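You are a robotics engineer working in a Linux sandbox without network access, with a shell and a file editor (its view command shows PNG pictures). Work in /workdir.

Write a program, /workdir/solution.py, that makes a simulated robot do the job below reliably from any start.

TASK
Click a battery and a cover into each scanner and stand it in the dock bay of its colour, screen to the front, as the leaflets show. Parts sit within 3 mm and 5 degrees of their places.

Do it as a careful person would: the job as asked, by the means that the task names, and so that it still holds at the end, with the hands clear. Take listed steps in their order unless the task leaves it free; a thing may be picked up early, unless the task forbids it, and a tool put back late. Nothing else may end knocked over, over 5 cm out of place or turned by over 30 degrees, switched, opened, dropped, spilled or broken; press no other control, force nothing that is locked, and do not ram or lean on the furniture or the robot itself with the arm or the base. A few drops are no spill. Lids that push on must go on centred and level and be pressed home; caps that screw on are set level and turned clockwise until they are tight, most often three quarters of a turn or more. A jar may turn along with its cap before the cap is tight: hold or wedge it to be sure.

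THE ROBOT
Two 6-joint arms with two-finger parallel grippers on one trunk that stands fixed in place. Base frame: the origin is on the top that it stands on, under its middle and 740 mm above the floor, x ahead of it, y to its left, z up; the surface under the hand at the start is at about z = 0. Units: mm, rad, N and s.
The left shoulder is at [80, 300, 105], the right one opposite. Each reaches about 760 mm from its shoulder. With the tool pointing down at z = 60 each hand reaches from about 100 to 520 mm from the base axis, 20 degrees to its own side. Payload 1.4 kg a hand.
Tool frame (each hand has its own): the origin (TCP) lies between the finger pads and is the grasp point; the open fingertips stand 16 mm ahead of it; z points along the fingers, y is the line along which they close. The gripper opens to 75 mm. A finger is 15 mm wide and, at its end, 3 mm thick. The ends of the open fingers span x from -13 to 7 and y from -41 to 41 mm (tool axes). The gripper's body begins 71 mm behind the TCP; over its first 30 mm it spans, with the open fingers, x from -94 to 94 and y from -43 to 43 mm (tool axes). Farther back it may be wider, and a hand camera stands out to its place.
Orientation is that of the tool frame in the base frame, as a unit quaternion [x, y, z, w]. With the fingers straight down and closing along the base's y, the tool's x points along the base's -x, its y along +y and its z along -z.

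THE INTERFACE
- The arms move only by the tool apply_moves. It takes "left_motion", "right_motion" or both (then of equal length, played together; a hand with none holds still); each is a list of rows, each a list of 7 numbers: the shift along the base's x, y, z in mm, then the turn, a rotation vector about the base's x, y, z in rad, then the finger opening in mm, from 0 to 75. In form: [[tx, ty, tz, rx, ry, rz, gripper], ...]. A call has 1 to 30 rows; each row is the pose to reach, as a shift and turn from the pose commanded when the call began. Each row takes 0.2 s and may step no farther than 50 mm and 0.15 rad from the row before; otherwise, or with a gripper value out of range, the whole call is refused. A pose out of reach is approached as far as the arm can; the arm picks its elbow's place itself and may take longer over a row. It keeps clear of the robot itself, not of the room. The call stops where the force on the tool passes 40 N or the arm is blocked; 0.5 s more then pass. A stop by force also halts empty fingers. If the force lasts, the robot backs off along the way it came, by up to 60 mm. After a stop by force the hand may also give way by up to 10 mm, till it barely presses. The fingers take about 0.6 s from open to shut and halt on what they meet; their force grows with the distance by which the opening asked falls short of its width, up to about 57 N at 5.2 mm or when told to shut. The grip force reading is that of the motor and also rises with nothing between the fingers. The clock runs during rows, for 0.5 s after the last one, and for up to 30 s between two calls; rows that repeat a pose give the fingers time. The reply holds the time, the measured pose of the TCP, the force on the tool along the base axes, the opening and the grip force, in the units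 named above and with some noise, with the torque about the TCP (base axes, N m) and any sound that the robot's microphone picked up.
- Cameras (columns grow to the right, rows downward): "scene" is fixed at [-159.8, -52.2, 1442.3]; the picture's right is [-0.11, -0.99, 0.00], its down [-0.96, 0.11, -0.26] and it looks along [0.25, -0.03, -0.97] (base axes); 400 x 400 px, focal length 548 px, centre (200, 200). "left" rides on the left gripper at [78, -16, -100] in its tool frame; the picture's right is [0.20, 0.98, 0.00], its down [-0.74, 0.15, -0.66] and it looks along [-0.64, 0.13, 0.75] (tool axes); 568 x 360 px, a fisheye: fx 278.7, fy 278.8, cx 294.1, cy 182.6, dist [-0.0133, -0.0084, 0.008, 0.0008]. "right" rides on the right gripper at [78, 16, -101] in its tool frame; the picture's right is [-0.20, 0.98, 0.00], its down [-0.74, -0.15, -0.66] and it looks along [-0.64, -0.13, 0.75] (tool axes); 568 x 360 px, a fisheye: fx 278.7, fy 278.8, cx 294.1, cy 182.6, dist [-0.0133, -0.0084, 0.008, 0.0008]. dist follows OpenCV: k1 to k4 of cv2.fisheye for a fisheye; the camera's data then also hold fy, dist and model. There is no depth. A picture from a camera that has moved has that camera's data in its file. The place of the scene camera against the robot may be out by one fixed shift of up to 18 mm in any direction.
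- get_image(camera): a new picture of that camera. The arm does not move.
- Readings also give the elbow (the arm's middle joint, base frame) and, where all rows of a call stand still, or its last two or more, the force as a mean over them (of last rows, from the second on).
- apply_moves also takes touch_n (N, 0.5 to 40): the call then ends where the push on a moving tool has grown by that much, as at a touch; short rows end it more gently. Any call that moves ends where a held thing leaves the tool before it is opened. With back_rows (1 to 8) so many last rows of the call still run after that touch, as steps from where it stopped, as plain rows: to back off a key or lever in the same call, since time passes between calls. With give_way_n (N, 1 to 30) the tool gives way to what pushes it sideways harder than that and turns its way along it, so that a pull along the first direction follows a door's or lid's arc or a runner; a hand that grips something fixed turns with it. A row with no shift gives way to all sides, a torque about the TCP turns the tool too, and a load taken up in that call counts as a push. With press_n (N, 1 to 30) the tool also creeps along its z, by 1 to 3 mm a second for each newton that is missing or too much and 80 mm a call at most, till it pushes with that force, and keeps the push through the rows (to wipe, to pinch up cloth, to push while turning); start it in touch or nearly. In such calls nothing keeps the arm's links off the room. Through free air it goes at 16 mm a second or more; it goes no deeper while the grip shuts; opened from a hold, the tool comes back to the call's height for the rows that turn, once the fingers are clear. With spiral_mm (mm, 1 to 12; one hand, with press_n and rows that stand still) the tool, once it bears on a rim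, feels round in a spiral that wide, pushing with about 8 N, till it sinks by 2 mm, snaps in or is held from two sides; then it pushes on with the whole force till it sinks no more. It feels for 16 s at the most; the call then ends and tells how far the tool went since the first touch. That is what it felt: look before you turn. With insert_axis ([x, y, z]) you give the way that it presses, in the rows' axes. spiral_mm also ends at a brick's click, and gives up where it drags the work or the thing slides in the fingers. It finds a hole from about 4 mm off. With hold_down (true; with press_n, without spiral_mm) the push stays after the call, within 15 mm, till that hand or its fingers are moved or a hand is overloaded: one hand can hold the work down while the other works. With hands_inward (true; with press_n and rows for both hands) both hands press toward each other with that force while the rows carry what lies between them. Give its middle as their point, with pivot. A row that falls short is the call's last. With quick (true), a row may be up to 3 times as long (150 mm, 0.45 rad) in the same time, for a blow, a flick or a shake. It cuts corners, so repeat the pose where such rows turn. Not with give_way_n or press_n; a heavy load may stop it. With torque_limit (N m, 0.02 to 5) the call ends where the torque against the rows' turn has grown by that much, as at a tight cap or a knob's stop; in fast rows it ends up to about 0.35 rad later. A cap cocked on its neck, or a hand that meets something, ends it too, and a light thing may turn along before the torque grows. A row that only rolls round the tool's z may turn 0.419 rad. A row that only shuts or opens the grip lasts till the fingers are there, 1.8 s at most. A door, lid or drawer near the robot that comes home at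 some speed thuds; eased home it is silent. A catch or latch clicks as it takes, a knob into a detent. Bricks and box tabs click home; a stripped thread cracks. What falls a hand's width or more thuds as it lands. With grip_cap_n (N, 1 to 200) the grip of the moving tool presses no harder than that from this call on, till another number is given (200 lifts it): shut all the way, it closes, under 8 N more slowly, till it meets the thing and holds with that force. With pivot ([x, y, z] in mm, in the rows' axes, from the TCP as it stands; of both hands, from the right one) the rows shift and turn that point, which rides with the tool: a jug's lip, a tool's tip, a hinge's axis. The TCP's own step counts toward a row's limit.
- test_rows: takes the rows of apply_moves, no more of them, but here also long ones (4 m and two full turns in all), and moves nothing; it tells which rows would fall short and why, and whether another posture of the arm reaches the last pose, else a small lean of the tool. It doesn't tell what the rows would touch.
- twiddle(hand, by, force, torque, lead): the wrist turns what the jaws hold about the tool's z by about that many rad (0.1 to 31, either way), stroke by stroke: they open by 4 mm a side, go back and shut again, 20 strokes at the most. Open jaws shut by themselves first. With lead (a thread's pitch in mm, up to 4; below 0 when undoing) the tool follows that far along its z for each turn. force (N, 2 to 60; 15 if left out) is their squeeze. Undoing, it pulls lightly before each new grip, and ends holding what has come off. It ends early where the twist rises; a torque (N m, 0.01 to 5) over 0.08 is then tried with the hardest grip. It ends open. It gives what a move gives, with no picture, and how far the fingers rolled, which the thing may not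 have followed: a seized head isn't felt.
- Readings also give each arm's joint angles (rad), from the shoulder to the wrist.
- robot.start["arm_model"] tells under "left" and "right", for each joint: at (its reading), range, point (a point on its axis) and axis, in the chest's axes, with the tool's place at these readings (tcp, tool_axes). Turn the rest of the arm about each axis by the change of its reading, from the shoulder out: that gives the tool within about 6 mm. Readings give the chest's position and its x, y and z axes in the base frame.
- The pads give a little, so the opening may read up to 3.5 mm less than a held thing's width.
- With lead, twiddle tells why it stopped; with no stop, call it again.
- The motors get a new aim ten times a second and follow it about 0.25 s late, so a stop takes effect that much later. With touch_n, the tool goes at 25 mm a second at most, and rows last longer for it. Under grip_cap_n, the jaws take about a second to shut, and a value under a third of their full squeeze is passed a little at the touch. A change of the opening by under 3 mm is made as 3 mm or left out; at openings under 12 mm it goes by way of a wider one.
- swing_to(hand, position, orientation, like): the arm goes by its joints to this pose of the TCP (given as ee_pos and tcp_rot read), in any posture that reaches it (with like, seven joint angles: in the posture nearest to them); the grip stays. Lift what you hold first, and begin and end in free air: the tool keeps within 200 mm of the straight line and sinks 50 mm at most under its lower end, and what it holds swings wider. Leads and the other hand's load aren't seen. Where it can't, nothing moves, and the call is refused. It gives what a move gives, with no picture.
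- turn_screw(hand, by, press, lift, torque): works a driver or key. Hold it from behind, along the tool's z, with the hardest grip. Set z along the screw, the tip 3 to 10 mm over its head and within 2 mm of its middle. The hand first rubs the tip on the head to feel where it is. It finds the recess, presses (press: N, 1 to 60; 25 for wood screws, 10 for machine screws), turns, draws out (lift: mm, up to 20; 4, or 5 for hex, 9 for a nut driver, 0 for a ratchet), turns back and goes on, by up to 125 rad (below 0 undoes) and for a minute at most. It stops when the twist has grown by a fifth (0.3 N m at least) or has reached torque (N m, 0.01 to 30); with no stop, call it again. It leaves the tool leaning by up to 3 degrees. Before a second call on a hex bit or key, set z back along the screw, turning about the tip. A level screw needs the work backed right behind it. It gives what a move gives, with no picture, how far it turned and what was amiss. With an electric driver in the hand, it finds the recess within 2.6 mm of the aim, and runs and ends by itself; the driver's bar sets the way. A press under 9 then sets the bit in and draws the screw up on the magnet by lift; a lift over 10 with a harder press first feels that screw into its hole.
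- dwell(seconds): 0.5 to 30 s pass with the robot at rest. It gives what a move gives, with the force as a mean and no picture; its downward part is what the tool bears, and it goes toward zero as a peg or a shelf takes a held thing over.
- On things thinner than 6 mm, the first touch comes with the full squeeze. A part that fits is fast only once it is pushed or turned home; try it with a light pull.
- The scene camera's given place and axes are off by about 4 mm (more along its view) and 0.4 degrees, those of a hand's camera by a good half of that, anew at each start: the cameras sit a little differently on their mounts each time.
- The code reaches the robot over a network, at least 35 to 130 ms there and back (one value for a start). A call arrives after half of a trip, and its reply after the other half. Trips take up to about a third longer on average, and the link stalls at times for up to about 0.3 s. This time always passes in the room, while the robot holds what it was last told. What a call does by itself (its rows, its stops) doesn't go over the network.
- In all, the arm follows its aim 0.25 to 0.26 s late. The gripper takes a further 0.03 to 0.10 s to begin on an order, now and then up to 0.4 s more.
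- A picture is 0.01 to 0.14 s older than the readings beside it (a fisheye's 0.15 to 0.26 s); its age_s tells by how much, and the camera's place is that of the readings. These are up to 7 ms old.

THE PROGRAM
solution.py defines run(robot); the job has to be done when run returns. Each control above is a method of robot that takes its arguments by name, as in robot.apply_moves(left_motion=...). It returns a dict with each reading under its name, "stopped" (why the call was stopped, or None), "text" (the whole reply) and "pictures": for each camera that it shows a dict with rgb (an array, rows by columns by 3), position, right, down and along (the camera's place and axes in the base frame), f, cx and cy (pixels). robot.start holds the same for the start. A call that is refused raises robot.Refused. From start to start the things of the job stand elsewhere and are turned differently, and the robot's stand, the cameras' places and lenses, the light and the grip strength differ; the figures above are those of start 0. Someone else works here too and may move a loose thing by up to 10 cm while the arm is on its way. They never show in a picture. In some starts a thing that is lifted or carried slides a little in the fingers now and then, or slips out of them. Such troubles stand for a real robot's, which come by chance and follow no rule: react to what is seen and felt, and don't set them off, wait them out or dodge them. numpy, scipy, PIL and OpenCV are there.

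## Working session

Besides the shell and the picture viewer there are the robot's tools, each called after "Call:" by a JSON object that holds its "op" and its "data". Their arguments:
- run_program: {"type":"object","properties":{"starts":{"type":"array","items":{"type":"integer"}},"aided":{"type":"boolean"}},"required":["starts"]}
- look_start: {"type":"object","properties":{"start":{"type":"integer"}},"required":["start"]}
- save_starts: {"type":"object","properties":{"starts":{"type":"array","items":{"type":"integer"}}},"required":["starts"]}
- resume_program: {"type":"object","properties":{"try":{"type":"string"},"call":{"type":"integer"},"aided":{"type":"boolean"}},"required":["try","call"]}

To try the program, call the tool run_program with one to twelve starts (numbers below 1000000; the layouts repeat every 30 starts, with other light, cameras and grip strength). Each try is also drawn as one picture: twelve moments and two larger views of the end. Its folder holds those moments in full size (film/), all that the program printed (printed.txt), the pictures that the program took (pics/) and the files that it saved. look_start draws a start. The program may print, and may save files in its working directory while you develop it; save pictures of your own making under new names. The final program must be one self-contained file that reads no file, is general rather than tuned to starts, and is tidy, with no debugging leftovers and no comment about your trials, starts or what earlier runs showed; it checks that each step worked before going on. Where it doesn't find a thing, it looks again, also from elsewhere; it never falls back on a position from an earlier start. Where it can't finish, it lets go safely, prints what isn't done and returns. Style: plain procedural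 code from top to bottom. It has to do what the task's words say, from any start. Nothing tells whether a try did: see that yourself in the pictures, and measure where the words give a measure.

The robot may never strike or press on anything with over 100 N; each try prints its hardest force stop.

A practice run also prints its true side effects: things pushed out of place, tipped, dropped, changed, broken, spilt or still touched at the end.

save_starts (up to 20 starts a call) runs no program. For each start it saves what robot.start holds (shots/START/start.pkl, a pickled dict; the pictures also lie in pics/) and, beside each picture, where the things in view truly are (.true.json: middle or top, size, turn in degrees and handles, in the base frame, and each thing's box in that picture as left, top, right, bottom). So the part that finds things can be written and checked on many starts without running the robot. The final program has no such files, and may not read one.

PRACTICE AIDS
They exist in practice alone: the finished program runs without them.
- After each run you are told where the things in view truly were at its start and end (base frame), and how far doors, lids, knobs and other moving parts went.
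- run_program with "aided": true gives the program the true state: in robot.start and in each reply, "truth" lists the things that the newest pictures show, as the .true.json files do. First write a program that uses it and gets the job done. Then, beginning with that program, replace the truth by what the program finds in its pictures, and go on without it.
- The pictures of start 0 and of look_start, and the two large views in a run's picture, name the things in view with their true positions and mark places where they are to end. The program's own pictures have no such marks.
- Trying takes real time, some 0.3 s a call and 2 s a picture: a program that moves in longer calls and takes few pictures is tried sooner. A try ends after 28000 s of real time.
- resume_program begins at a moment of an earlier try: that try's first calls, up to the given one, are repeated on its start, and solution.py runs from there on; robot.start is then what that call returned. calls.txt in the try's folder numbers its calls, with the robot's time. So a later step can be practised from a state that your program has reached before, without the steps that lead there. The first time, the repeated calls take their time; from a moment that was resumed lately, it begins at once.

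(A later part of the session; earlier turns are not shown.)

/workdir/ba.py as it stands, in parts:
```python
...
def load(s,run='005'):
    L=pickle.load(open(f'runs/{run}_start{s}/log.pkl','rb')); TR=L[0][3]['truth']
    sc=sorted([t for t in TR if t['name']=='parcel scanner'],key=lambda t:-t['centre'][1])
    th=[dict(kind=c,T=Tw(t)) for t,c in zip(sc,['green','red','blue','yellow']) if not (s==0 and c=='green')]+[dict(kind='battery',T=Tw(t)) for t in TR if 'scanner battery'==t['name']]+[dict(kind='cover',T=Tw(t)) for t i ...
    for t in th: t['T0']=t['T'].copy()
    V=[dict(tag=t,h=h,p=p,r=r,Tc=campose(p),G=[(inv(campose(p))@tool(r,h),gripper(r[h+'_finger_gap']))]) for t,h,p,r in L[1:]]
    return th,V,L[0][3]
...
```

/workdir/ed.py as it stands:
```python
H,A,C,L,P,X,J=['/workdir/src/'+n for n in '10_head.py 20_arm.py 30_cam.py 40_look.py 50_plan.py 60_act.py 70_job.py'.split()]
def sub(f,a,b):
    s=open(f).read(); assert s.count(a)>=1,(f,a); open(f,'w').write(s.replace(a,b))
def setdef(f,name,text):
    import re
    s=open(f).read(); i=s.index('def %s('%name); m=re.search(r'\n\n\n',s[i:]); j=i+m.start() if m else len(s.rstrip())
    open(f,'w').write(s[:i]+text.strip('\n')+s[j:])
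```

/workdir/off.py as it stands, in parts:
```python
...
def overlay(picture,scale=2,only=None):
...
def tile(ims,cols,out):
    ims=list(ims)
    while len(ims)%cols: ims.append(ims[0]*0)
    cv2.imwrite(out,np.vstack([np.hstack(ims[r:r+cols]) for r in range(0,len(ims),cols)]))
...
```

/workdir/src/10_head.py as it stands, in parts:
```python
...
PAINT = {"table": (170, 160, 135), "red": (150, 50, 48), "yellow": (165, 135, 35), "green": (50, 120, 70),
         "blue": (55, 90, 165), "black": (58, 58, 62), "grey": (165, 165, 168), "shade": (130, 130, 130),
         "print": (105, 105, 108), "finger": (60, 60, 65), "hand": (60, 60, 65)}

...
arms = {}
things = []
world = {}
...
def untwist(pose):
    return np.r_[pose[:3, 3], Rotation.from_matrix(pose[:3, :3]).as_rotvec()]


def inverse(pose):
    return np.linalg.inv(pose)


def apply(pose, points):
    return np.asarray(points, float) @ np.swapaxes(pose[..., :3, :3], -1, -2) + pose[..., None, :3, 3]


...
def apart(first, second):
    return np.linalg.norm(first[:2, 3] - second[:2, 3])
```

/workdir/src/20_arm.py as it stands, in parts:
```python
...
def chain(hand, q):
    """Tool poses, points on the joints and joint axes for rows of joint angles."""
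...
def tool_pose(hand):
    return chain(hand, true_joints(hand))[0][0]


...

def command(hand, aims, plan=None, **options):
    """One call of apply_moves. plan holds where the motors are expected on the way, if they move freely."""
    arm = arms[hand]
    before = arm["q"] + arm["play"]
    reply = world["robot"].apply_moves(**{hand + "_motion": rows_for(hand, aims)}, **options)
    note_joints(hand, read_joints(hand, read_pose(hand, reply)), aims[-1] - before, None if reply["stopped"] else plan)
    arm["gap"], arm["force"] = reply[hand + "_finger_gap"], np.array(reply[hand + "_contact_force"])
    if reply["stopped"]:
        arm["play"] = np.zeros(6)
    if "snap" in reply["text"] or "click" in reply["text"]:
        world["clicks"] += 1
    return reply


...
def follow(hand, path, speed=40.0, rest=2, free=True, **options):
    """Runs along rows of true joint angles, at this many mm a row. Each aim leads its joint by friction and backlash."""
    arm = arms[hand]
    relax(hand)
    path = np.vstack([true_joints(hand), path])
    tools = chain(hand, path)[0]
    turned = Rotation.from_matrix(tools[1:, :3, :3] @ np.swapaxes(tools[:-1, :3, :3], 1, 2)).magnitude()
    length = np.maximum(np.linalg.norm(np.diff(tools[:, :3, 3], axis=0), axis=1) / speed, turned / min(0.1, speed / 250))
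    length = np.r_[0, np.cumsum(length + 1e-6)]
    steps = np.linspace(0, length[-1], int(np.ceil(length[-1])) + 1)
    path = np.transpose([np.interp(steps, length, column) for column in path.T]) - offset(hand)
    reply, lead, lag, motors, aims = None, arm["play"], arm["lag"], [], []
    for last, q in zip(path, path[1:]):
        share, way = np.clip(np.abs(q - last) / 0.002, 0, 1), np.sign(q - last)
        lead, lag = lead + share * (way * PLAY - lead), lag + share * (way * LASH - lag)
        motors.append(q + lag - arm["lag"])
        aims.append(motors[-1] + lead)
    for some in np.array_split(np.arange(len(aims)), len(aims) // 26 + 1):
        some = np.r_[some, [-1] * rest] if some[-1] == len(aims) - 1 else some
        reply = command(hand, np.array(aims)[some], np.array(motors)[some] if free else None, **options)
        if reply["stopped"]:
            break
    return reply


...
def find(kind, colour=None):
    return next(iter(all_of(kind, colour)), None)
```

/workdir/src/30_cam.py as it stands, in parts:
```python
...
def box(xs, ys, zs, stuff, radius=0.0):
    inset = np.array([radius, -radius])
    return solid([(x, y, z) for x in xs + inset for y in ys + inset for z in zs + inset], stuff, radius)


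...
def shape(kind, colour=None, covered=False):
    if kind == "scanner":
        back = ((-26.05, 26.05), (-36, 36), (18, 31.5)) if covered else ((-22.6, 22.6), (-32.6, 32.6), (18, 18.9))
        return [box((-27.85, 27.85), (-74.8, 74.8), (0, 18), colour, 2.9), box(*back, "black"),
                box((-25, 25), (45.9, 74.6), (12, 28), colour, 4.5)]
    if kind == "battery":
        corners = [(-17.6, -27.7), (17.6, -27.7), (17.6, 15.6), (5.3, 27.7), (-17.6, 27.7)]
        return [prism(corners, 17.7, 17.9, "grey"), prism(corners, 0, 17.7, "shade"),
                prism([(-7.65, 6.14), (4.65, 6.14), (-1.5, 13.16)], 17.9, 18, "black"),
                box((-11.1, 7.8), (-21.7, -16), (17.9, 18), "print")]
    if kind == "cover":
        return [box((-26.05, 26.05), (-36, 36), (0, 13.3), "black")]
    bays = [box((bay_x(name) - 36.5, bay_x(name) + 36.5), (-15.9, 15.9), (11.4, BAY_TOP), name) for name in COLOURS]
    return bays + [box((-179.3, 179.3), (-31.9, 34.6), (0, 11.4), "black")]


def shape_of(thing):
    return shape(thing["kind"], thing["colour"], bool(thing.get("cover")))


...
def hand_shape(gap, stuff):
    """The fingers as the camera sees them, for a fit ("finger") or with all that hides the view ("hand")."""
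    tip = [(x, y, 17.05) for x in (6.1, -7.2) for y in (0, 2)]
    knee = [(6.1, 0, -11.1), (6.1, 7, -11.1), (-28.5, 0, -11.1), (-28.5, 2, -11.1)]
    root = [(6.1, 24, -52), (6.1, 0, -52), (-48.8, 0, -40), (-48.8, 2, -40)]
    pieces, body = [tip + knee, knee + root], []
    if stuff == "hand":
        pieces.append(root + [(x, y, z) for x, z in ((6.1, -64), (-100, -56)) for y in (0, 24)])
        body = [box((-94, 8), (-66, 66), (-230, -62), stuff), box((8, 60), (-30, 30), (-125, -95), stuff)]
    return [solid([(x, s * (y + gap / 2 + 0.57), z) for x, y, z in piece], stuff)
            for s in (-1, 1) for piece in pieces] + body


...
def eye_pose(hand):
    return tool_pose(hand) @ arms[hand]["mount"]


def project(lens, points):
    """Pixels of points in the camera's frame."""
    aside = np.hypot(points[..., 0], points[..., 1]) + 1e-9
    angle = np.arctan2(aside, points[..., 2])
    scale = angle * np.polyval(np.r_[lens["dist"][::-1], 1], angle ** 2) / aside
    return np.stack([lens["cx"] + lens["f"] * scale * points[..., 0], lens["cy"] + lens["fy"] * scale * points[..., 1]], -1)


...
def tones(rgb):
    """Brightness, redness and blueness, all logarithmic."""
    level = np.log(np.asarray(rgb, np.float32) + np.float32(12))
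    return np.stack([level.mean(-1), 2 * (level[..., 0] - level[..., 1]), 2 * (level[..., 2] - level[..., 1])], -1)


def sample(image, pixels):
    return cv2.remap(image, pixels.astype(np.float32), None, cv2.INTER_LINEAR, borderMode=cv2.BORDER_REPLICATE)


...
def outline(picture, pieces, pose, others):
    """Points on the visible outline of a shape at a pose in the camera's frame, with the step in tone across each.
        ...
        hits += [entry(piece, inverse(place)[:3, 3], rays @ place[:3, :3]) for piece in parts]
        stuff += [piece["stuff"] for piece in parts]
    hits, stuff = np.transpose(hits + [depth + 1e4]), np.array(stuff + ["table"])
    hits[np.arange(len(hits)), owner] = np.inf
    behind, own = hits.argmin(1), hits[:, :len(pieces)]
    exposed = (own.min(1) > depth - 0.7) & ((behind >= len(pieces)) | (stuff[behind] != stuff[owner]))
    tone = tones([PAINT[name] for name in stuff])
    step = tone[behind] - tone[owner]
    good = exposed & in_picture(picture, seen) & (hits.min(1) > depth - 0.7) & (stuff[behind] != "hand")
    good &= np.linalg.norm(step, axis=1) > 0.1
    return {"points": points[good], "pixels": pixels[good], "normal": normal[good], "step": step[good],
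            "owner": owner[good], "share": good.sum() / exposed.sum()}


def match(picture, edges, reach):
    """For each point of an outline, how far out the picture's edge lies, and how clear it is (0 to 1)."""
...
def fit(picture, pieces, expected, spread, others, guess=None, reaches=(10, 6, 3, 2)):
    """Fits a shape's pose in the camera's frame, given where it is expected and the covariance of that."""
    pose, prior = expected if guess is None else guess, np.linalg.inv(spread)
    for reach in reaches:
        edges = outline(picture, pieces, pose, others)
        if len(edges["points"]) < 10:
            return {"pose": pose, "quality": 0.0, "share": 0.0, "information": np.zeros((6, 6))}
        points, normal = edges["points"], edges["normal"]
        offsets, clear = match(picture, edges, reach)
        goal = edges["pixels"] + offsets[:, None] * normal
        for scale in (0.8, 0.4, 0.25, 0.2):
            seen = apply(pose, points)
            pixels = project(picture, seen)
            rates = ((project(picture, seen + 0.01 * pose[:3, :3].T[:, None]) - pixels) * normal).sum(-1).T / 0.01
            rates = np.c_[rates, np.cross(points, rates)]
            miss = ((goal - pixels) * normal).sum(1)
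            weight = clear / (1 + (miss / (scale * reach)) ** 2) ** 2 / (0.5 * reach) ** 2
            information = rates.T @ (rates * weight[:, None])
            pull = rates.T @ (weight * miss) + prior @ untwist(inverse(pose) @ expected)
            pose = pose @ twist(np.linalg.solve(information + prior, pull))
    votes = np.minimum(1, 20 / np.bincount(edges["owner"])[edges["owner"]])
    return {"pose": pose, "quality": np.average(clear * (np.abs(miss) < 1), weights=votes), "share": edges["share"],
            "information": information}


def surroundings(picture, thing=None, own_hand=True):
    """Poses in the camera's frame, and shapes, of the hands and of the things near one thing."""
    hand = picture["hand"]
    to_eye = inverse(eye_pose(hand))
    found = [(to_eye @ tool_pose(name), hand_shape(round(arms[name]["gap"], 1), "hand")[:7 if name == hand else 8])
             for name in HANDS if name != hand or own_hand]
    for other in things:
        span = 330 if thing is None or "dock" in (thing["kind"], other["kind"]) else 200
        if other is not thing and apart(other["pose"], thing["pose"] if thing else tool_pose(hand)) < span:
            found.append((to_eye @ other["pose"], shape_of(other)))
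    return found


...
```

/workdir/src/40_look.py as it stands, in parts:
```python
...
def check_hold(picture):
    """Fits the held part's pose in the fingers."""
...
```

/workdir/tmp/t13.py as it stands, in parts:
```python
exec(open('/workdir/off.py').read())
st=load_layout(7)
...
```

```bash
cd /workdir && tail -n +29 runs/012_start7/out.txt | cut -c1-170; ls runs/012_start7/snap | sort -n | tail -3
```

```text
  40   52   52     nudge 2.0 -> 1.1 in 1
  41   52   53     look battery[244. 187.] q0.78 s1.00 change [-0.03 -0.55  0.16 -0.03  0.    0.04] 
  41   52   53    close_on left battery[244. 187.] 36
  44   56   56    hold q0.72 s0.73 gap 35.0 change [ 0.02  0.36 -0.01 -0.07  0.02 -0.07]
  44   56   57  fit_part left battery[243. 186.] redscanner[269. -10.]
  44   56   57   travel right [ 255. -315.  165.]
  46   61   62   travel left [268. -10.  71.] [..]
  48   64   66   servo left redscanner[269. -10.] fn 3
  49   64   66    hold q0.70 s0.73 gap 35.0 change [ 0.11 -0.07  0.12 -0.06 -0.01  0.11]
  49   64   66    look redscanner[269. -11.] q1.00 s0.50 change [ 3.18 -3.1   3.53 -0.1  -0.64 -0.25] REL [-3.3  4.3 27.2  0.2  0.9  0.7] F [0.7 1.3 0.4]
  50   65   68    nudge 1.2 -> 1.2 in 0
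  51   65   68    hold q0.72 s0.73 gap 35.0 change [-0.01 -0.08  0.08 -0.06  0.   -0.03]
  51   65   68    look redscanner[269. -11.] q1.00 s0.50 change [-0.25 -0.14  0.97  0.07 -0.04  0.04] REL [ 0.7 -0.7 27.7 -0.4  0.2 -0.3] F [ 1.4 -1.9 -0.7]
  52   67   70   servo left redscanner[269. -11.] fn 0.7
  53   67   71    hold q0.70 s0.73 gap 35.0 change [ 0.1   0.03 -0.06  0.1  -0.    0.01]
  53   67   71    look redscanner[269. -11.] q0.96 s0.54 change [ 1.13 -0.06  0.25 -0.02 -0.14  0.03] REL [-1.4 -1.1 13.7  0.   0.2 -0.2] F [ 2.7 -1.7 -0.1]
  56   70   74    nudge 1.7 -> 0.4 in 3
  57   70   75    hold q0.74 s0.73 gap 35.0 change [-0.09 -0.03  0.03 -0.02 -0.02 -0.06]
  57   70   75    look redscanner[269. -11.] q0.99 s0.52 change [ 0.7   0.23 -0.03  0.02 -0.08  0.02] REL [-0.5 -0.5 13.7  0.2 -0.1 -0.3] F [ 1.4 -1.6 -0.6]
  58   71   76    nudge 0.8 -> 0.4 in 1
  59   71   77    hold q0.74 s0.73 gap 35.0 change [-0.02 -0.05  0.09  0.03 -0.    0.08]
  59   71   77    look redscanner[269. -11.] q0.99 s0.52 change [-0.7   0.03  0.05 -0.04  0.02  0.08] REL [ 0.4 -0.2 13.8  0.2 -0.2  0.4] F [ 1.1 -1.4 -0.8]
  61   72   80   hold q0.78 s0.73 gap 35.0 change [ 0.04  0.04 -0.04  0.2   0.    0.04]
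  61   72   80   look redscanner[269. -11.] q1.00 s0.52 change [-0.21  0.11  0.22 -0.06 -0.05 -0.25] REL [ 0.1 -0.1  8.7  0.7 -0.1  0.7] F [0.6 0.  4.1]
  63   74   83   hold q0.71 s0.66 gap 35.0 change [ 0.07 -0.42  0.32 -0.11  0.01 -0.01]
  63   74   83   look redscanner[269. -10.] q0.99 s0.53 change [-0.11  0.2   0.07  0.03 -0.03 -0.06] REL [ 0.2 -0.5  7.7  0.7 -0.1  0.8] F [-0.1  0.4  7.5]
  65   76   86   hold q0.71 s0.65 gap 35.0 change [-0.04  0.05 -0.02  0.04  0.01 -0.04]
  65   76   86   look redscanner[269. -10.] q0.96 s0.54 change [-0.44 -0.28 -0.38 -0.03  0.06 -0.01] REL [ 0.2 -0.4  5.5  0.5  0.2  0.7] F [-1.9  1.3  9.7]
  67   78   89   hold q0.69 s0.65 gap 35.0 change [-0.03 -0.02  0.03 -0.    0.   -0.01]
  67   78   89   look redscanner[269. -10.] q0.94 s0.54 change [ 0.    0.75  0.36  0.17 -0.07 -0.01] REL [ 0.1 -0.4  4.8 -0.2 -0.1  0.5] F [-1.9  0.5 12.5]
  69   79   91   hold q0.68 s0.63 gap 35.0 change [-0.03  0.07 -0.06  0.06  0.   -0.02]
  69   79   91   look redscanner[269. -10.] q0.95 s0.53 change [-0.26 -0.19 -0.18  0.03  0.02 -0.03] REL [ 0.1 -0.4  3.9 -0.3 -0.   0.3] F [-2.2  0.9 16.1]
  70   81   94   SOUND heard: snap
  71   81   94   hold q0.68 s0.62 gap 35.0 change [ 0.    0.02  0.01  0.1  -0.    0.04]
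  71   81   94   look redscanner[269. -10.] q1.00 s0.53 change [-0.29 -0.12 -0.25  0.03  0.03 -0.05] REL [ 0.  -0.4  0.8 -0.5  0.3  0.3] F [-1.6  1.3 19.1]
  71   81   94   let_go left 46
  74   86  100  fetch cover redscanner[269. -10.]
  74   86  100   pick_up right cover[ 232. -438.] way0.0
  74   86  100    travel right [ 233. -437.   60.] [..]
  79   96  107    survey right 12 -> 12 CC
  79   96  107    servo right cover[ 231. -438.] fn 3
  80   96  108     look cover[ 231. -438.] q1.00 s1.00 change [-0.01 -0.07  0.16  0.02  0.04  0.02] 
  81   97  109     nudge 4.1 -> 0.9 in 1
  82   97  109     look cover[ 231. -438.] q1.00 s1.00 change [-0.08 -0.05 -0.13  0.13  0.02  0.28] 
  83   99  110    servo right cover[ 231. -438.] fn 1.5
  84   99  111     look cover[ 231. -438.] q1.00 s1.00 change [-1.64 -0.34  1.29 -0.04  0.32 -0.13] 
  84   99  111    close_on right cover[ 231. -438.] 52
  87  102  115    hold q1.00 s0.67 gap 51.7 change [-0.04  0.13  0.23  0.26  0.08 -0.01]
  87  102  115  fit_part right cover[ 231. -438.] redscanner[269. -10.]
  87  102  115   travel left [255. 315. 165.]
  89  106  119   travel right [268. -10.  64.] [..]
  92  114  127   servo right redscanner[269. -10.] fn 3
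  93  114  127    hold q1.00 s0.53 gap 51.7 change [ 0.02 -0.05  0.14 -0.02 -0.01  0.01]
  93  114  128    look redscanner[268. -10.] q1.00 s0.30 change [ 0.14 -2.27  0.97 -0.25  0.07 -0.16] REL [-1.3 -0.8 26.9 -0.2  0.7  0.5] F [-0.4  0.9  0.7]
  94  115  129   servo right redscanner[268. -10.] fn 0.7
  95  115  130    hold q0.97 s0.67 gap 51.7 change [-0.05 -0.15  0.09  0.17 -0.01  0.04]
  95  115  130    look redscanner[268. -10.] q1.00 s0.28 change [-0.05 -0.98  0.04 -0.17 -0.01  0.09] REL [ 0.5  0.8  7.7  0.5 -0.1 -0.1] F [ 0.5 -0.7  1.2]
  96  116  131    nudge 1.1 -> 0.4 in 1
  97  116  132    hold q0.96 s0.67 gap 51.7 change [ 0.01  0.06  0.02  0.01 -0.01 -0.  ]
  97  116  132    look redscanner[268. -10.] q0.99 s0.24 change [-0.15 -0.25  0.26 -0.03  0.03 -0.  ] REL [ 0.   0.4  7.   0.4  0.  -0.1] F [ 0.3 -1.8  0.9]
  99  118  134   hold q0.98 s0.67 gap 51.7 change [-0.    0.01  0.02  0.06  0.01 -0.03]
  99  118  134   look redscanner[268. -10.] q1.00 s0.26 change [-0.85  0.92  1.1   0.12  0.18  0.04] REL [-0.  -0.5  1.3  0.2 -0.  -0.2] F [1.4 0.9 4.9]
 101  120  137   hold q0.84 s0.67 gap 51.7 change [-0.02  0.02  0.06 -0.01 -0.03  0.03]
 101  120  137   look redscanner[269.  -9.] q1.00 s0.27 change [ 0.23 -0.2  -0.61 -0.13 -0.08 -0.04] REL [-0.2 -0.5  0.9  0.3  0.1 -0.2] F [1.  0.9 9.8]
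 103  121  140   hold q0.85 s0.67 gap 51.7 change [ 0.01 -0.   -0.02 -0.01  0.02 -0.02]
 103  121  140   look redscanner[269.  -9.] q1.00 s0.26 change [ 0.1   0.14 -0.32 -0.03 -0.04 -0.01] REL [-0.2 -0.5  0.9  0.4  0.1 -0.2] F [ 0.6  1.5 13. ]
 105  123  143   hold q0.85 s0.67 gap 51.7 change [-0.01 -0.02  0.04 -0.01 -0.01 -0.01]
 105  123  143   look redscanner[269.  -9.] q1.00 s0.27 change [ 0.13 -0.12 -0.23 -0.04 -0.02 -0.08] REL [-0.1 -0.5  0.8  0.4  0.2  0. ] F [ 0.  -0.5 14.9]
 106  125  145   SOUND heard: snap
 107  125  146   hold q0.90 s0.48 gap 51.7 change [ 0.01  0.22 -0.07 -0.1   0.02 -0.01]
 107  125  146   look redscanner[269.  -9.] q0.94 s0.31 change [ 0.12 -0.67 -0.26 -0.06 -0.05  0.06] REL [ 0.1  0.1 -0.3  0.2  0.1  0. ] F [-4.5 -5.1 18.7]
 107  125  146   let_go right 62
 110  129  150  pick_up right redscanner[269.  -9.] way0.4
 110  129  150   travel right [256. -11.  61.] [..]
 114  133  154   survey right 11 -> 11 grybC
 114  133  154   servo right redscanner[270. -11.] fn 3
 115  133  155    look redscanner[271. -11.] q0.92 s1.00 change [-0.02  0.04  0.02  0.    0.   -0.02] 
 116  135  156   servo right redscanner[271. -11.] fn 1.5
 117  135  157    look redscanner[270. -11.] q0.97 s0.97 change [-0.64 -1.03 -0.88 -0.18 -0.02 -0.09] 
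 118  136  157    nudge 1.5 -> 0.8 in 1
 119  136  158    look redscanner[270. -11.] q0.94 s0.87 change [-0.32  0.14  1.44  0.17  0.17 -0.2 ] 
 119  136  158   close_on right redscanner[270. -11.] 56
 122  140  163   hold q0.91 s0.74 gap 55.9 change [-0.01  0.04  0.13  0.18 -0.07  0.76]
 122  140  163  hand_over right redscanner[269. -13.]
 122  140  163   travel right [235. -23. 132.] [..]
 126  145  172   hold q0.64 s0.65 gap 55.9 change [ 0.13 -0.1   0.18 -0.11 -0.01 -0.17]
 127  147  174   travel left [238.  60. 194.]
 129  152  179   servo left redscanner[234.  -6.] fn 3
 130  152  180    look redscanner[234.  -6.] q0.95 s0.36 change [-0.54 -0.37  0.66 -0.21 -0.05 -0.12] 
 131  153  182    nudge 1.4 -> 1.4 in 0
 132  153  183    look redscanner[234.  -7.] q0.91 s0.36 change [ 0.18 -0.43  0.58 -0.15 -0.16  0.03] 
 134  156  186   servo left redscanner[234.  -7.] fn 1.5
 135  156  187    look redscanner[234.  -7.] q0.98 s0.35 change [-0.06  0.27  1.76 -0.3  -0.11 -0.  ] 
 138  159  191    nudge 2.4 -> 0.7 in 3
 139  159  191    look redscanner[234.  -7.] q0.97 s0.37 change [-0.73 -0.98  0.49 -0.09 -0.2  -0.14] 
 141  161  194    nudge 1.8 -> 0.5 in 2
 142  161  195    look redscanner[233.  -7.] q0.95 s0.40 change [ 0.36 -0.67 -0.26  0.08 -0.11  0.12] 
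 142  161  195   close_on left redscanner[233.  -7.] 56
 146  166  203   hold q0.96 s0.60 gap 55.9 change [ 0.39 -0.3  -0.66  0.58 -0.03  0.33]
 146  166  203  stand_in_dock left redscanner[231.  -6.]
 146  166  203   travel right [ 255. -315.  165.]
Traceback (most recent call last):
  File "solution.py", line 1550, in run
    try: _run(Spy(robot))
         ~~~~^^^^^^^^^^^^
  File "solution.py", line 1473, in run
    next_step(colour)
    ~~~~~~~~~^^^^^^^^
  File "solution.py", line 1454, in next_step
    stand_in_dock(holder, scanner)
    ~~~~~~~~~~~~~^^^^^^^^^^^^^^^^^
  File "solution.py", line 1492, in g
    try: return f(*a, **k)
                ~^^^^^^^^^
  File "solution.py", line 1376, in stand_in_dock
    go_to(hand, above(depth + 18, 50))
    ~~~~~^^^^^^^^^^^^^^^^^^^^^^^^^^^^^
  File "solution.py", line 1190, in go_to
    park(other)
    ~~~~^^^^^^^
  File "solution.py", line 1182, in park
    travel(hand, home)
    ~~~~~~^^^^^^^^^^^^
  File "solution.py", line 1492, in g
    try: return f(*a, **k)
                ~^^^^^^^^^
  File "solution.py", line 509, in travel
    checked(follow(hand, path, 26.0 if arms[hand]["held"] else 38.0))
            ~~~~~~^^^^^^^^^^^^^^^^^^^^^^^^^^^^^^^^^^^^^^^^^^^^^^^^^^
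  File "solution.py", line 393, in follow
    reply = command(hand, np.array(aims)[some], np.array(motors)[some] if free else None, **options)
  File "solution.py", line 355, in command
    reply = world["robot"].apply_moves(**{hand + "_motion": rows_for(hand, aims)}, **options)
  File "solution.py", line 1502, in f
    CALLS[0] += 1; r = getattr(s.r, n)(**k); NOW[0] = r.get('t', NOW[0])
                       ~~~~~~~~~~~~~~~^^^^^
Refused: row 1 steps farther than a row can; nothing moved
 148  166  203  END
139.pkl
142.pkl
146.pkl
```

```bash
cd /workdir && cat >> off.py <<'EOF'

def load_snap(run,call):
    hand,p,a,t,w=pickle.load(open(f'/workdir/runs/{run}/snap/{call}.pkl','rb'))
    arms.clear(); arms.update(a); things[:]=t; world.update(w)
    soft=cv2.GaussianBlur(p['rgb'].astype(np.float32),(0,0),0.6)
    return dict(p,soft=soft,tones=tones(soft))
EOF
cat > sn.py <<'EOF'
"""python3 sn.py run cols scale [raw] call..."""
exec(open('/workdir/off.py').read())
run_,cols,sc=sys.argv[1],int(sys.argv[2]),float(sys.argv[3]); ims=[]
for c in sys.argv[4:]:
    p=load_snap(run_,c.rstrip('r'))
    if c.endswith('r'): things.clear()
    im=overlay(p,2); im=cv2.resize(im,None,fx=sc/2,fy=sc/2,interpolation=cv2.INTER_AREA)
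    cv2.putText(im,c,(5,20),0,0.6,(0,255,255),2); ims.append(im)
tile(ims,cols,'/workdir/tmp/a.png')
EOF
python3 sn.py 012_start7 2 1.4 126 130 142 146
```

```text
(no output)
```

View /workdir/tmp/a.png

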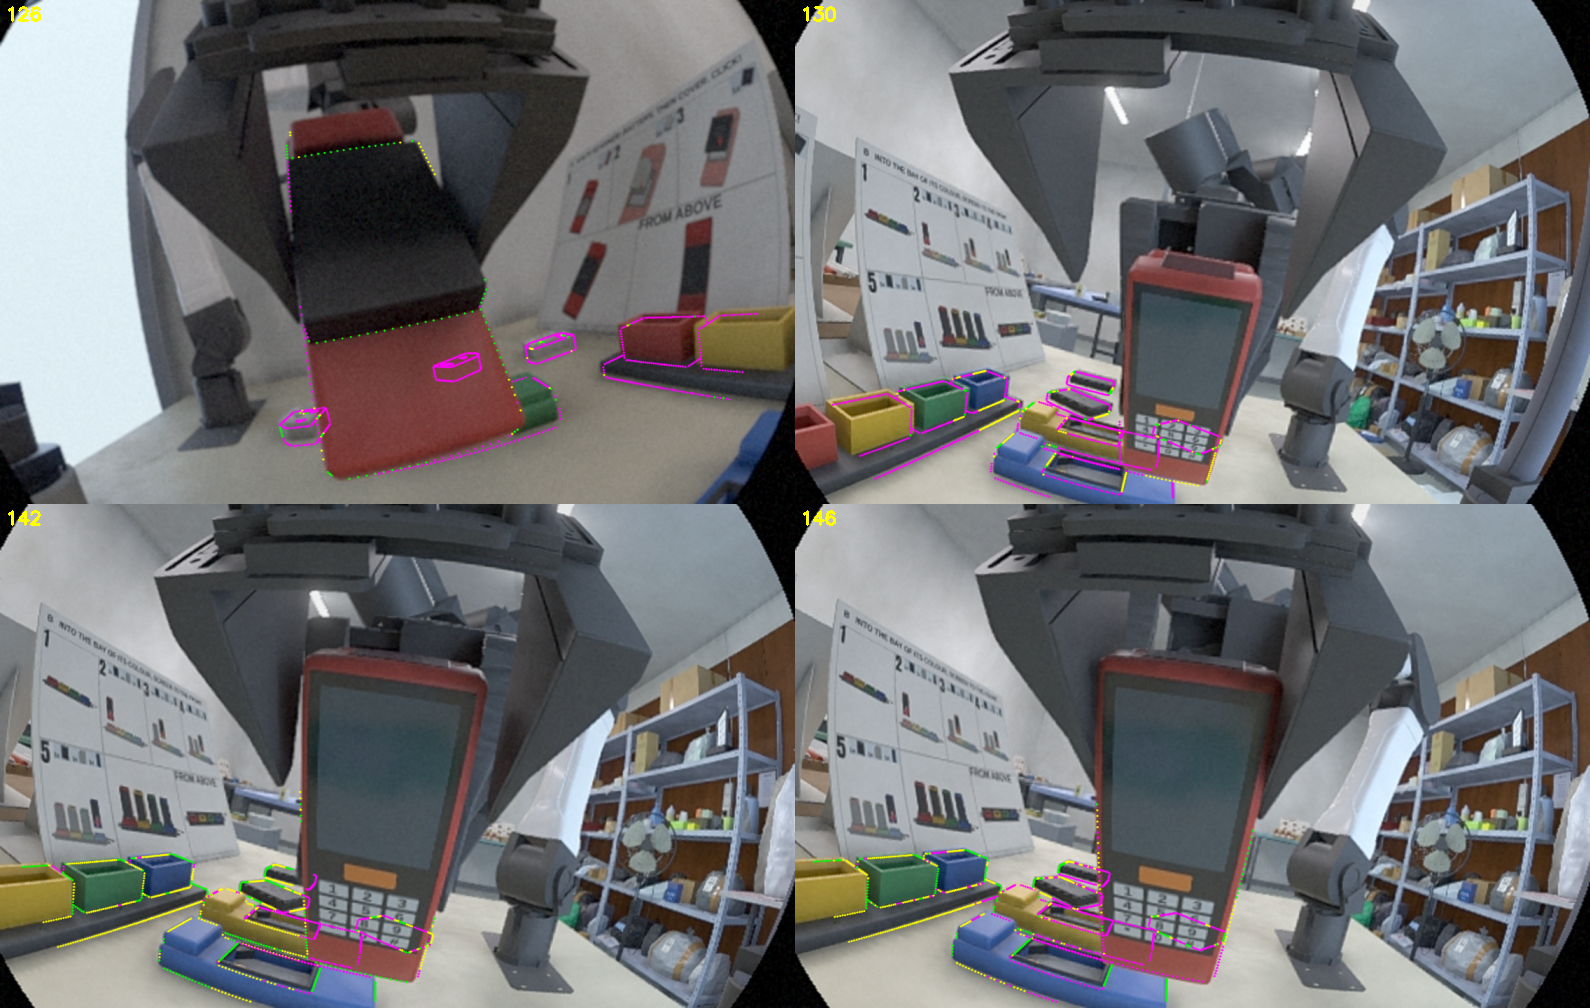

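```bash
cd /workdir && cat > tmp/t14.py <<'EOF'
exec(open('/workdir/off.py').read())
ims=[]
for c in (132,142,146):
    p=load_snap('012_start7',c); sc=find('scanner','red'); h=p['hand']
    exp=inverse(eye_pose(h))@sc['pose']
    own=[(inverse(arms[h]['mount']),hand_shape(round(arms[h]['gap'],1),'finger'))]
    f=fit(p,shape_of(sc),exp,np.diag(np.square([3,3,3,.05,.05,.05])),own)
    print(f['quality'],f['share'],untwist(inverse(exp)@f['pose']),np.sqrt(np.diag(np.linalg.inv(f['information']))))
    x,y=np.meshgrid(np.arange(40,-40,-.2)[::-1],np.arange(90,-90,-.2))
    uv=project(p,apply(f['pose'],np.stack([x,y,0*x-0.0],-1)))
    im=cv2.remap((255*(p['rgb']/255.)**.7).astype(np.uint8),uv.astype(np.float32),None,cv2.INTER_CUBIC)[...,::-1].copy()
    for v in range(-80,81,10): cv2.line(im,(0,int((90-v)*5)),(20,int((90-v)*5)),(0,255,255)); cv2.putText(im,str(v),(22,int((90-v)*5)+4),0,.4,(0,255,255))
    for u in range(-30,31,10): cv2.line(im,(int((u+40)*5),0),(int((u+40)*5),20),(0,255,255))
    ims.append(im)
    pr=sample(p['soft'],uv)
    def edges(line,co):
        g=np.linalg.norm(np.gradient(cv2.GaussianBlur(line[None],(0,0),1.5)[0],axis=0),axis=1)
        return [(round(co[i],1),round(float(g[i]),1)) for i in range(2,len(g)-2) if g[i]==g[max(0,i-5):i+6].max() and g[i]>1.0]
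    print('across y=10',edges(pr[380:420].mean(0),x[0])); print('across y=55',edges(pr[165:185].mean(0),x[0])); print('across y=-19',edges(pr[540:550].mean(0),x[0])); print('along',edges(pr[:,185:215].mean(1),y[:,0]))
    print(pr[400,200],pr[400,88],pr[545,200],pr[800,200])
tile(ims,3,'/workdir/tmp/a.png')
EOF
python3 tmp/t14.py | sed 's/np.float64//g'
```

```text
0.7639015871911091 1.0 [-0.56 -0.82 -1.73 -0.04 -0.    0.01] [0.15 0.29 0.35 0.   0.02 0.  ]
across y=10 [((-31.0), 26.8), ((-27.6), 10.7), ((-24.8), 10.5), ((-21.0), 3.9), ((19.8), 3.2), ((23.6), 6.1), ((27.4), 26.0)]
across y=55 [((-37.4), 26.9), ((-33.2), 3.7), ((-31.6), 3.1), ((-27.4), 10.7), ((-24.8), 12.4), ((-21.2), 4.3), ((19.4), 4.6), ((23.0), 7.2), ((27.0), 25.7), ((30.0), 11.4), ((31.4), 13.1), ((37.6), 1.5), ((39.4), 1.5)]
across y=-19 [((-28.6), 24.7), ((-24.8), 8.7), ((-20.0), 12.1), ((-16.8), 2.5), ((-11.8), 2.8), ((-8.4), 12.1), ((-6.2), 12.0), ((-1.6), 6.2), ((1.0), 7.2), ((5.4), 14.6), ((7.6), 12.8), ((11.2), 3.3), ((13.0), 2.3), ((15.8), 1.6), ((19.0), 11.5), ((25.8), 21.7), ((32.4), 13.3), ((38.6), 1.2)]
along [((87.8), 6.9), ((86.4), 6.1), ((85.0), 7.6), ((79.4), 4.4), ((71.6), 7.6), ((67.2), 4.4), ((6.2), 2.7), ((1.8), 8.1), ((-6.8), 9.0), ((-9.8), 10.8), ((-17.0), 4.5), ((-19.4), 7.0), ((-25.8), 7.2), ((-27.6), 7.4), ((-30.2), 2.1), ((-32.0), 1.0), ((-34.2), 5.3), ((-36.4), 5.9), ((-43.6), 9.3), ((-46.6), 3.7), ((-72.6), 6.2)]
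[49.08 59.7  65.09] [40.42 43.5  42.63] [74.61 82.09 85.28] [115.44  62.08  65.61]
0.8384194053208138 1.0 [-0.15 -4.52  0.93 -0.02  0.01  0.01] [0.16 0.26 0.28 0.   0.02 0.  ]
across y=10 [((-32.2), 11.8), ((-29.4), 5.1), ((-27.6), 11.3), ((-24.8), 11.4), ((-21.0), 3.8), ((21.2), 3.5), ((25.2), 6.8), ((28.2), 17.1), ((35.4), 4.9)]
across y=55 [((-39.4), 2.6), ((-33.6), 9.2), ((-27.4), 6.0), ((-24.6), 9.1), ((-20.8), 4.1), ((21.0), 5.7), ((25.0), 7.4), ((27.0), 26.9), ((28.6), 31.6), ((35.0), 3.3)]
across y=-19 [((-27.4), 22.7), ((-24.8), 9.8), ((-19.8), 13.3), ((-14.8), 4.3), ((-12.4), 5.2), ((-7.8), 13.4), ((-5.8), 12.7), ((-1.0), 5.9), ((1.8), 7.5), ((6.2), 15.1), ((8.2), 14.3), ((13.0), 7.4), ((14.6), 7.0), ((20.4), 16.2), ((27.2), 26.4), ((29.4), 3.8), ((32.6), 2.8), ((35.8), 3.2), ((39.2), 2.7)]
along [((87.0), 2.1), ((81.8), 7.0), ((79.2), 4.7), ((73.6), 8.0), ((69.0), 3.7), ((6.8), 3.3), ((2.2), 10.0), ((-6.4), 9.7), ((-9.6), 12.6), ((-12.6), 1.4), ((-14.6), 2.2), ((-16.8), 9.5), ((-18.6), 8.6), ((-25.4), 10.3), ((-27.2), 9.7), ((-34.2), 6.1), ((-36.2), 7.0), ((-43.2), 10.9), ((-46.0), 4.8), ((-72.2), 7.3)]
[42.52 52.2  58.37] [34.39 36.58 36.2 ] [70.58 78.   80.47] [104.    53.8   55.93]
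0.8641163239923069 1.0 [ 0.28 -4.51 -0.59 -0.02  0.01  0.01] [0.14 0.19 0.3  0.   0.02 0.  ]
across y=10 [((-38.0), 1.2), ((-31.4), 12.8), ((-28.2), 11.6), ((-25.0), 11.7), ((-21.0), 4.3), ((21.0), 3.5), ((25.0), 6.6), ((28.0), 12.2), ((35.4), 4.5), ((38.4), 1.0)]
across y=55 [((-38.4), 13.5), ((-31.4), 1.4), ((-29.2), 8.1), ((-26.2), 2.8), ((-21.0), 3.9), ((20.8), 5.8), ((24.6), 6.2), ((26.6), 3.9), ((29.4), 1.5), ((31.8), 1.2), ((39.6), 2.2)]
across y=-19 [((-27.6), 21.3), ((-25.0), 10.4), ((-20.0), 14.5), ((-15.2), 6.6), ((-13.0), 4.7), ((-8.0), 14.8), ((-6.0), 14.6), ((-1.2), 5.3), ((1.8), 9.4), ((6.0), 16.2), ((8.2), 16.2), ((13.0), 7.6), ((14.6), 6.9), ((20.2), 16.9), ((25.2), 5.4), ((27.2), 5.1), ((37.6), 2.0)]
along [((83.4), 2.7), ((81.6), 2.4), ((79.6), 3.9), ((73.6), 7.0), ((69.0), 3.5), ((7.0), 3.6), ((2.4), 11.4), ((-6.4), 10.6), ((-9.4), 12.2), ((-12.4), 1.6), ((-14.4), 3.5), ((-16.6), 8.7), ((-18.6), 8.6), ((-21.4), 1.4), ((-23.2), 1.2), ((-25.2), 10.2), ((-27.2), 9.1), ((-29.4), 1.8), ((-31.8), 1.3), ((-34.0), 7.1), ((-36.2), 7.7), ((-43.2), 11.8), ((-46.0), 5.0), ((-72.4), 8.3)]
[45.99 55.6  61.72] [36.56 37.84 37.58] [76.46 83.59 87.1 ] [113.92  58.16  58.37]
```

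View /workdir/tmp/a.png

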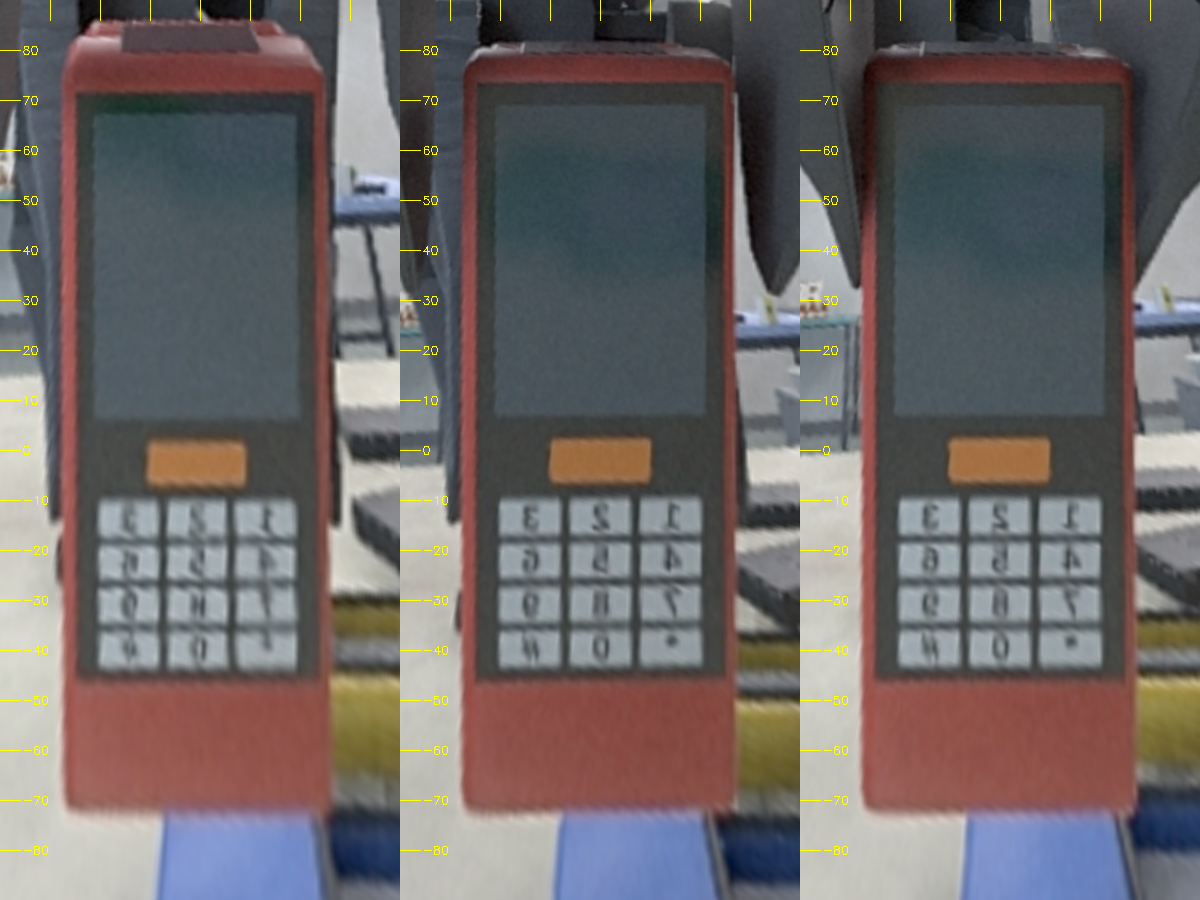

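```bash
cd /workdir && cat > tmp/t15.py <<'EOF'
exec(open('/workdir/off.py').read())
from scipy.optimize import least_squares
PAINT.update(orange=(200,120,50),keys=(150,160,165))
D0=np.array([25,-50.,69.5,10,-10.6,-1.8,20.1,-47.4,-13.6])
def model(D):
    return shape('scanner','red',True)+[box((-D[0],D[0]),D[1:3],(-0.1,0),'black'),box((-D[3],D[3]),D[4:6],(-0.2,-0.1),'orange'),box((-D[6],D[6]),D[7:9],(-0.2,-0.1),'keys')]
D=D0.copy()
for it in range(4):
    R=[]; ims=[]
    for c in (130,132,135,142,146):
        p=load_snap('012_start7',c); sc=find('scanner','red'); h=p['hand']
        exp=inverse(eye_pose(h))@sc['pose']
        own=surroundings(p,sc)
        f=fit(p,model(D),exp,np.diag(np.square([2,2,2,.02,.02,.02])),own)
        o=outline(p,model(D),f['pose'],own); off,q=match(p,o,2)
        pts=o['points']; row=[]
        for own_,sel,ax in [(0,pts[:,0]>26,0),(0,pts[:,0]<-26,0),(0,pts[:,1]<-73,1)]+[(k,s,a) for k in (3,4,5) for s,a in ((abs(pts[:,0]-D[3*k-9])<.01,0),(abs(pts[:,0]+D[3*k-9])<.01,0),(abs(pts[:,1]-D[3*k-8])<.01,1),(abs(pts[:,1]-D[3*k-7])<.01,1))]:
            m=(o['owner']==own_)&sel&(q>.5)
            rate=((project(p,apply(f['pose'],pts[m]+0.1*np.eye(3)[ax]))-o['pixels'][m])*o['normal'][m]).sum(1)/0.1
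            row.append(np.median(off[m]/rate) if m.any() else np.nan)
        R.append(row)
        if it==3: print(c,'q %.2f s %.2f'%(f['quality'],f['share']),untwist(inverse(exp)@f['pose'])*[1,1,1,57,57,57],np.array(row))
    r=np.nanmean(R,0)
    for k in range(3):
        a=r[3+4*k:7+4*k]; D[3*k]+=(a[0]-a[1])/2; D[3*k+1]+=a[2]-r[2]; D[3*k+2]+=a[3]-r[2]
    print(D)
EOF
python3 tmp/t15.py
```

```text
[ 25.01 -45.48  72.71  10.08  -7.13   1.38  20.15 -43.48 -10.54]
[ 25.   -43.89  72.58  10.07  -7.18   1.31  20.15 -43.45 -10.61]
[ 25.   -43.73  72.5   10.07  -7.22   1.26  20.14 -43.49 -10.65]
130 q 0.98 s 0.74 [-1.77 -5.16  2.83 -1.21 -0.49  0.5 ] [-0.03  0.    0.05 -0.04  0.04 -0.04 -0.05 -0.03 -0.05  0.09 -0.04  0.02  0.01 -0.03 -0.  ]
132 q 0.97 s 0.74 [-0.74 -4.77  2.43 -1.11 -0.2   0.62] [ 0.14 -0.05 -0.01 -0.02  0.02  0.07 -0.05 -0.    0.    0.01 -0.03  0.01  0.02  0.04  0.01]
135 q 0.98 s 0.73 [-0.82 -3.16  3.9  -1.21  0.07  0.72] [ 0.18 -0.08  0.16  0.   -0.02 -0.06 -0.02 -0.03 -0.06 -0.02  0.01 -0.06  0.03  0.14  0.  ]
142 q 0.97 s 0.75 [ 0.04 -3.58  1.1  -0.88  0.21  0.61] [ 0.11 -0.07  0.15  0.01 -0.01 -0.04 -0.03 -0.04 -0.05 -0.04  0.02  0.02  0.02  0.06  0.  ]
146 q 0.98 s 0.84 [ 0.34 -3.73 -0.18 -0.66  0.2   0.7 ] [ 0.2  -0.09  0.12  0.01 -0.   -0.06 -0.03 -0.08  0.01 -0.02  0.01  0.    0.02  0.06  0.02]
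[ 24.99 -43.85  72.37  10.07  -7.31   1.16  20.13 -43.53 -10.74]
```

```bash
cd /workdir && sed -i 's/D0=np.array(.*/D0=np.array([25,-46.2,72.3,10,-7.3,1.2,20.1,-43.5,-10.7])/' tmp/t15.py && cat >> tmp/t15.py <<'EOF'
print(apply(sc['pose'],[[0,0,14]]),apply(eye_pose(h)@f['pose'],[[0,0,14]]))
f2=fit(p,shape_of(sc),exp,np.diag(np.square([1,1,1,.01,.01,.01])),own); o=outline(p,shape_of(sc),f2['pose'],own)
print(f2['quality'],untwist(inverse(exp)@f2['pose']),(o['points'][:,1]<-73).sum(),len(o['points']), match(p,o,4)[0][o['points'][:,1]<-73])
print(untwist(arms['left']['mount']), np.sqrt(np.diag(arms['left']['mount spread'])))
EOF
python3 tmp/t15.py
```

```text
[ 24.98 -44.37  72.12  10.06  -7.48   0.99  20.11 -43.61 -10.89]
[ 24.98 -43.95  72.07  10.06  -7.5    0.95  20.11 -43.64 -10.92]
[ 24.98 -43.98  71.98  10.06  -7.56   0.89  20.11 -43.66 -10.98]
130 q 0.98 s 0.74 [-1.78 -4.67  2.71 -1.09 -0.51  0.5 ] [ 0.01  0.03  0.   -0.02  0.03  0.1  -0.06 -0.03 -0.05  0.09 -0.04  0.03  0.   -0.05 -0.  ]
132 q 0.97 s 0.73 [-0.75 -4.27  2.3  -0.99 -0.22  0.61] [ 0.1  -0.01 -0.02 -0.01  0.01  0.1  -0.05 -0.01  0.01  0.01 -0.03  0.02  0.01  0.03  0.02]
135 q 0.98 s 0.73 [-0.83 -2.65  3.73 -1.11 -0.02  0.72] [ 0.16 -0.03  0.08  0.01 -0.02 -0.03 -0.02 -0.05 -0.06 -0.04  0.01 -0.05  0.01  0.08 -0.02]
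142 q 0.98 s 0.75 [ 0.02 -3.07  0.95 -0.76  0.15  0.61] [ 0.07 -0.03  0.1   0.01 -0.   -0.03 -0.02 -0.06 -0.06 -0.05  0.01  0.01  0.02  0.01 -0.02]
146 q 0.98 s 0.83 [ 0.33 -3.23 -0.31 -0.53  0.19  0.7 ] [ 0.21 -0.05  0.09  0.01 -0.   -0.02 -0.03 -0.07 -0.   -0.04  0.   -0.01  0.    0.04  0.01]
[ 24.98 -44.    71.9   10.05  -7.62   0.83  20.1  -43.69 -11.03]
[[231.15 -18.04 131.98]] [[231.35 -19.44 129.18]]
0.9789473684210528 [ 0.39 -0.73 -0.79  0.    0.    0.01] 19 95 [-0.01  0.07  0.1   0.11  0.09  0.1   0.05 -0.06 -0.03 -0.02 -0.01  0.01  0.07  0.14  0.14  0.12  0.08  0.08  0.42]
[ 80.23 -15.83 -99.91  -0.6   -0.49   1.3 ] [0.15 0.1  0.31 0.   0.   0.  ]
```

```bash
cd /workdir && python3 - <<'EOF'
exec(open('/workdir/ed.py').read())
sub(C,'''                box((-25, 25), (45.9, 74.6), (12, 28), colour, 4.5)]''','''                box((-25, 25), (45.9, 74.6), (12, 28), colour, 4.5), box((-25, 25), (-46, 72), (-0.1, 0), "black"),
                box((-10.05, 10.05), (-7.6, 0.85), (-0.2, -0.1), "orange"), box((-20.1, 20.1), (-43.7, -11), (-0.2, -0.1), "grey"),
                box((-22, 22), (-46, -44), (-0.2, -0.1), "blind")]''')
sub(H,'"finger": (60, 60, 65), "hand": (60, 60, 65)}','"orange": (200, 120, 50), "finger": (60, 60, 65), "blind": (60, 60, 65)}')
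for f in (C,L):
    s=open(f).read().replace('== "hand"','== "blind"').replace('!= "hand"','!= "blind"').replace(', 1), "hand")',', 1), "blind")').replace('("hand")','("blind")'); open(f,'w').write(s)
sub(C,'''    good &= np.linalg.norm(step, axis=1) > 0.1
''','''    good &= (np.linalg.norm(step, axis=1) > 0.1) & (stuff[owner] != "blind")
''')
sub(C,'''        if other is not thing and apart(other["pose"], thing["pose"] if thing else tool_pose(hand)) < span:''','''        if other is not thing and (other["hand"] or apart(other["pose"], thing["pose"] if thing else tool_pose(hand)) < span):''')
sub(A,'''    before = arm["q"] + arm["play"]
    reply = world''','''    before = arm["q"] + arm["play"]
    aims = np.vstack([before, aims])
    long = np.flatnonzero(np.maximum(*strides(hand, aims) / [[47], [0.14]]) > 1)
    aims = np.insert(aims, long + 1, (aims[long] + aims[long + 1]) / 2, axis=0)[1:]
    reply = world''')
sub(A,'''def command(hand''','''def strides(hand, path):
    """How far the tool shifts, and how far it turns, from each row of joint angles to the next."""
    tools = chain(hand, path)[0]
    turned = Rotation.from_matrix(tools[1:, :3, :3] @ np.swapaxes(tools[:-1, :3, :3], 1, 2)).magnitude()
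    return np.array([np.linalg.norm(np.diff(tools[:, :3, 3], axis=0), axis=1), turned])


def command(hand''')
sub(A,'''    tools = chain(hand, path)[0]
    turned = Rotation.from_matrix(tools[1:, :3, :3] @ np.swapaxes(tools[:-1, :3, :3], 1, 2)).magnitude()
    length = np.maximum(np.linalg.norm(np.diff(tools[:, :3, 3], axis=0), axis=1) / speed, turned / min(0.1, speed / 250))
    length = np.r_[0, np.cumsum(length + 1e-6)]
''','''    length = np.r_[0, np.cumsum(np.maximum(*strides(hand, path) / [[speed], [min(0.1, speed / 250)]]) + 1e-6)]
''')
sub(A,'len(aims) // 26 + 1','len(aims) // 24 + 1')
EOF
grep -n '"hand"' src/30_cam.py src/40_look.py | grep -v 'picture\["hand"\]\|thing\["hand"\]\|other\["hand"\]\|target\["hand"\]'
cat > tmp/t16.py <<'EOF'
exec(open('/workdir/off.py').read())
ims=[]
for c in (122,126):
    p=load_snap('012_start7',c); check_hold(p); things[:]=[find('scanner','red')]
    ims.append(overlay(p,3)[100:,450:1350])
tile(ims,2,'/workdir/tmp/a.png')
EOF
python3 tmp/t16.py
```

```text
src/40_look.py:17:    thing = {"kind": kind, "colour": colour, "pose": pose, "hand": None, "slot": free}
```

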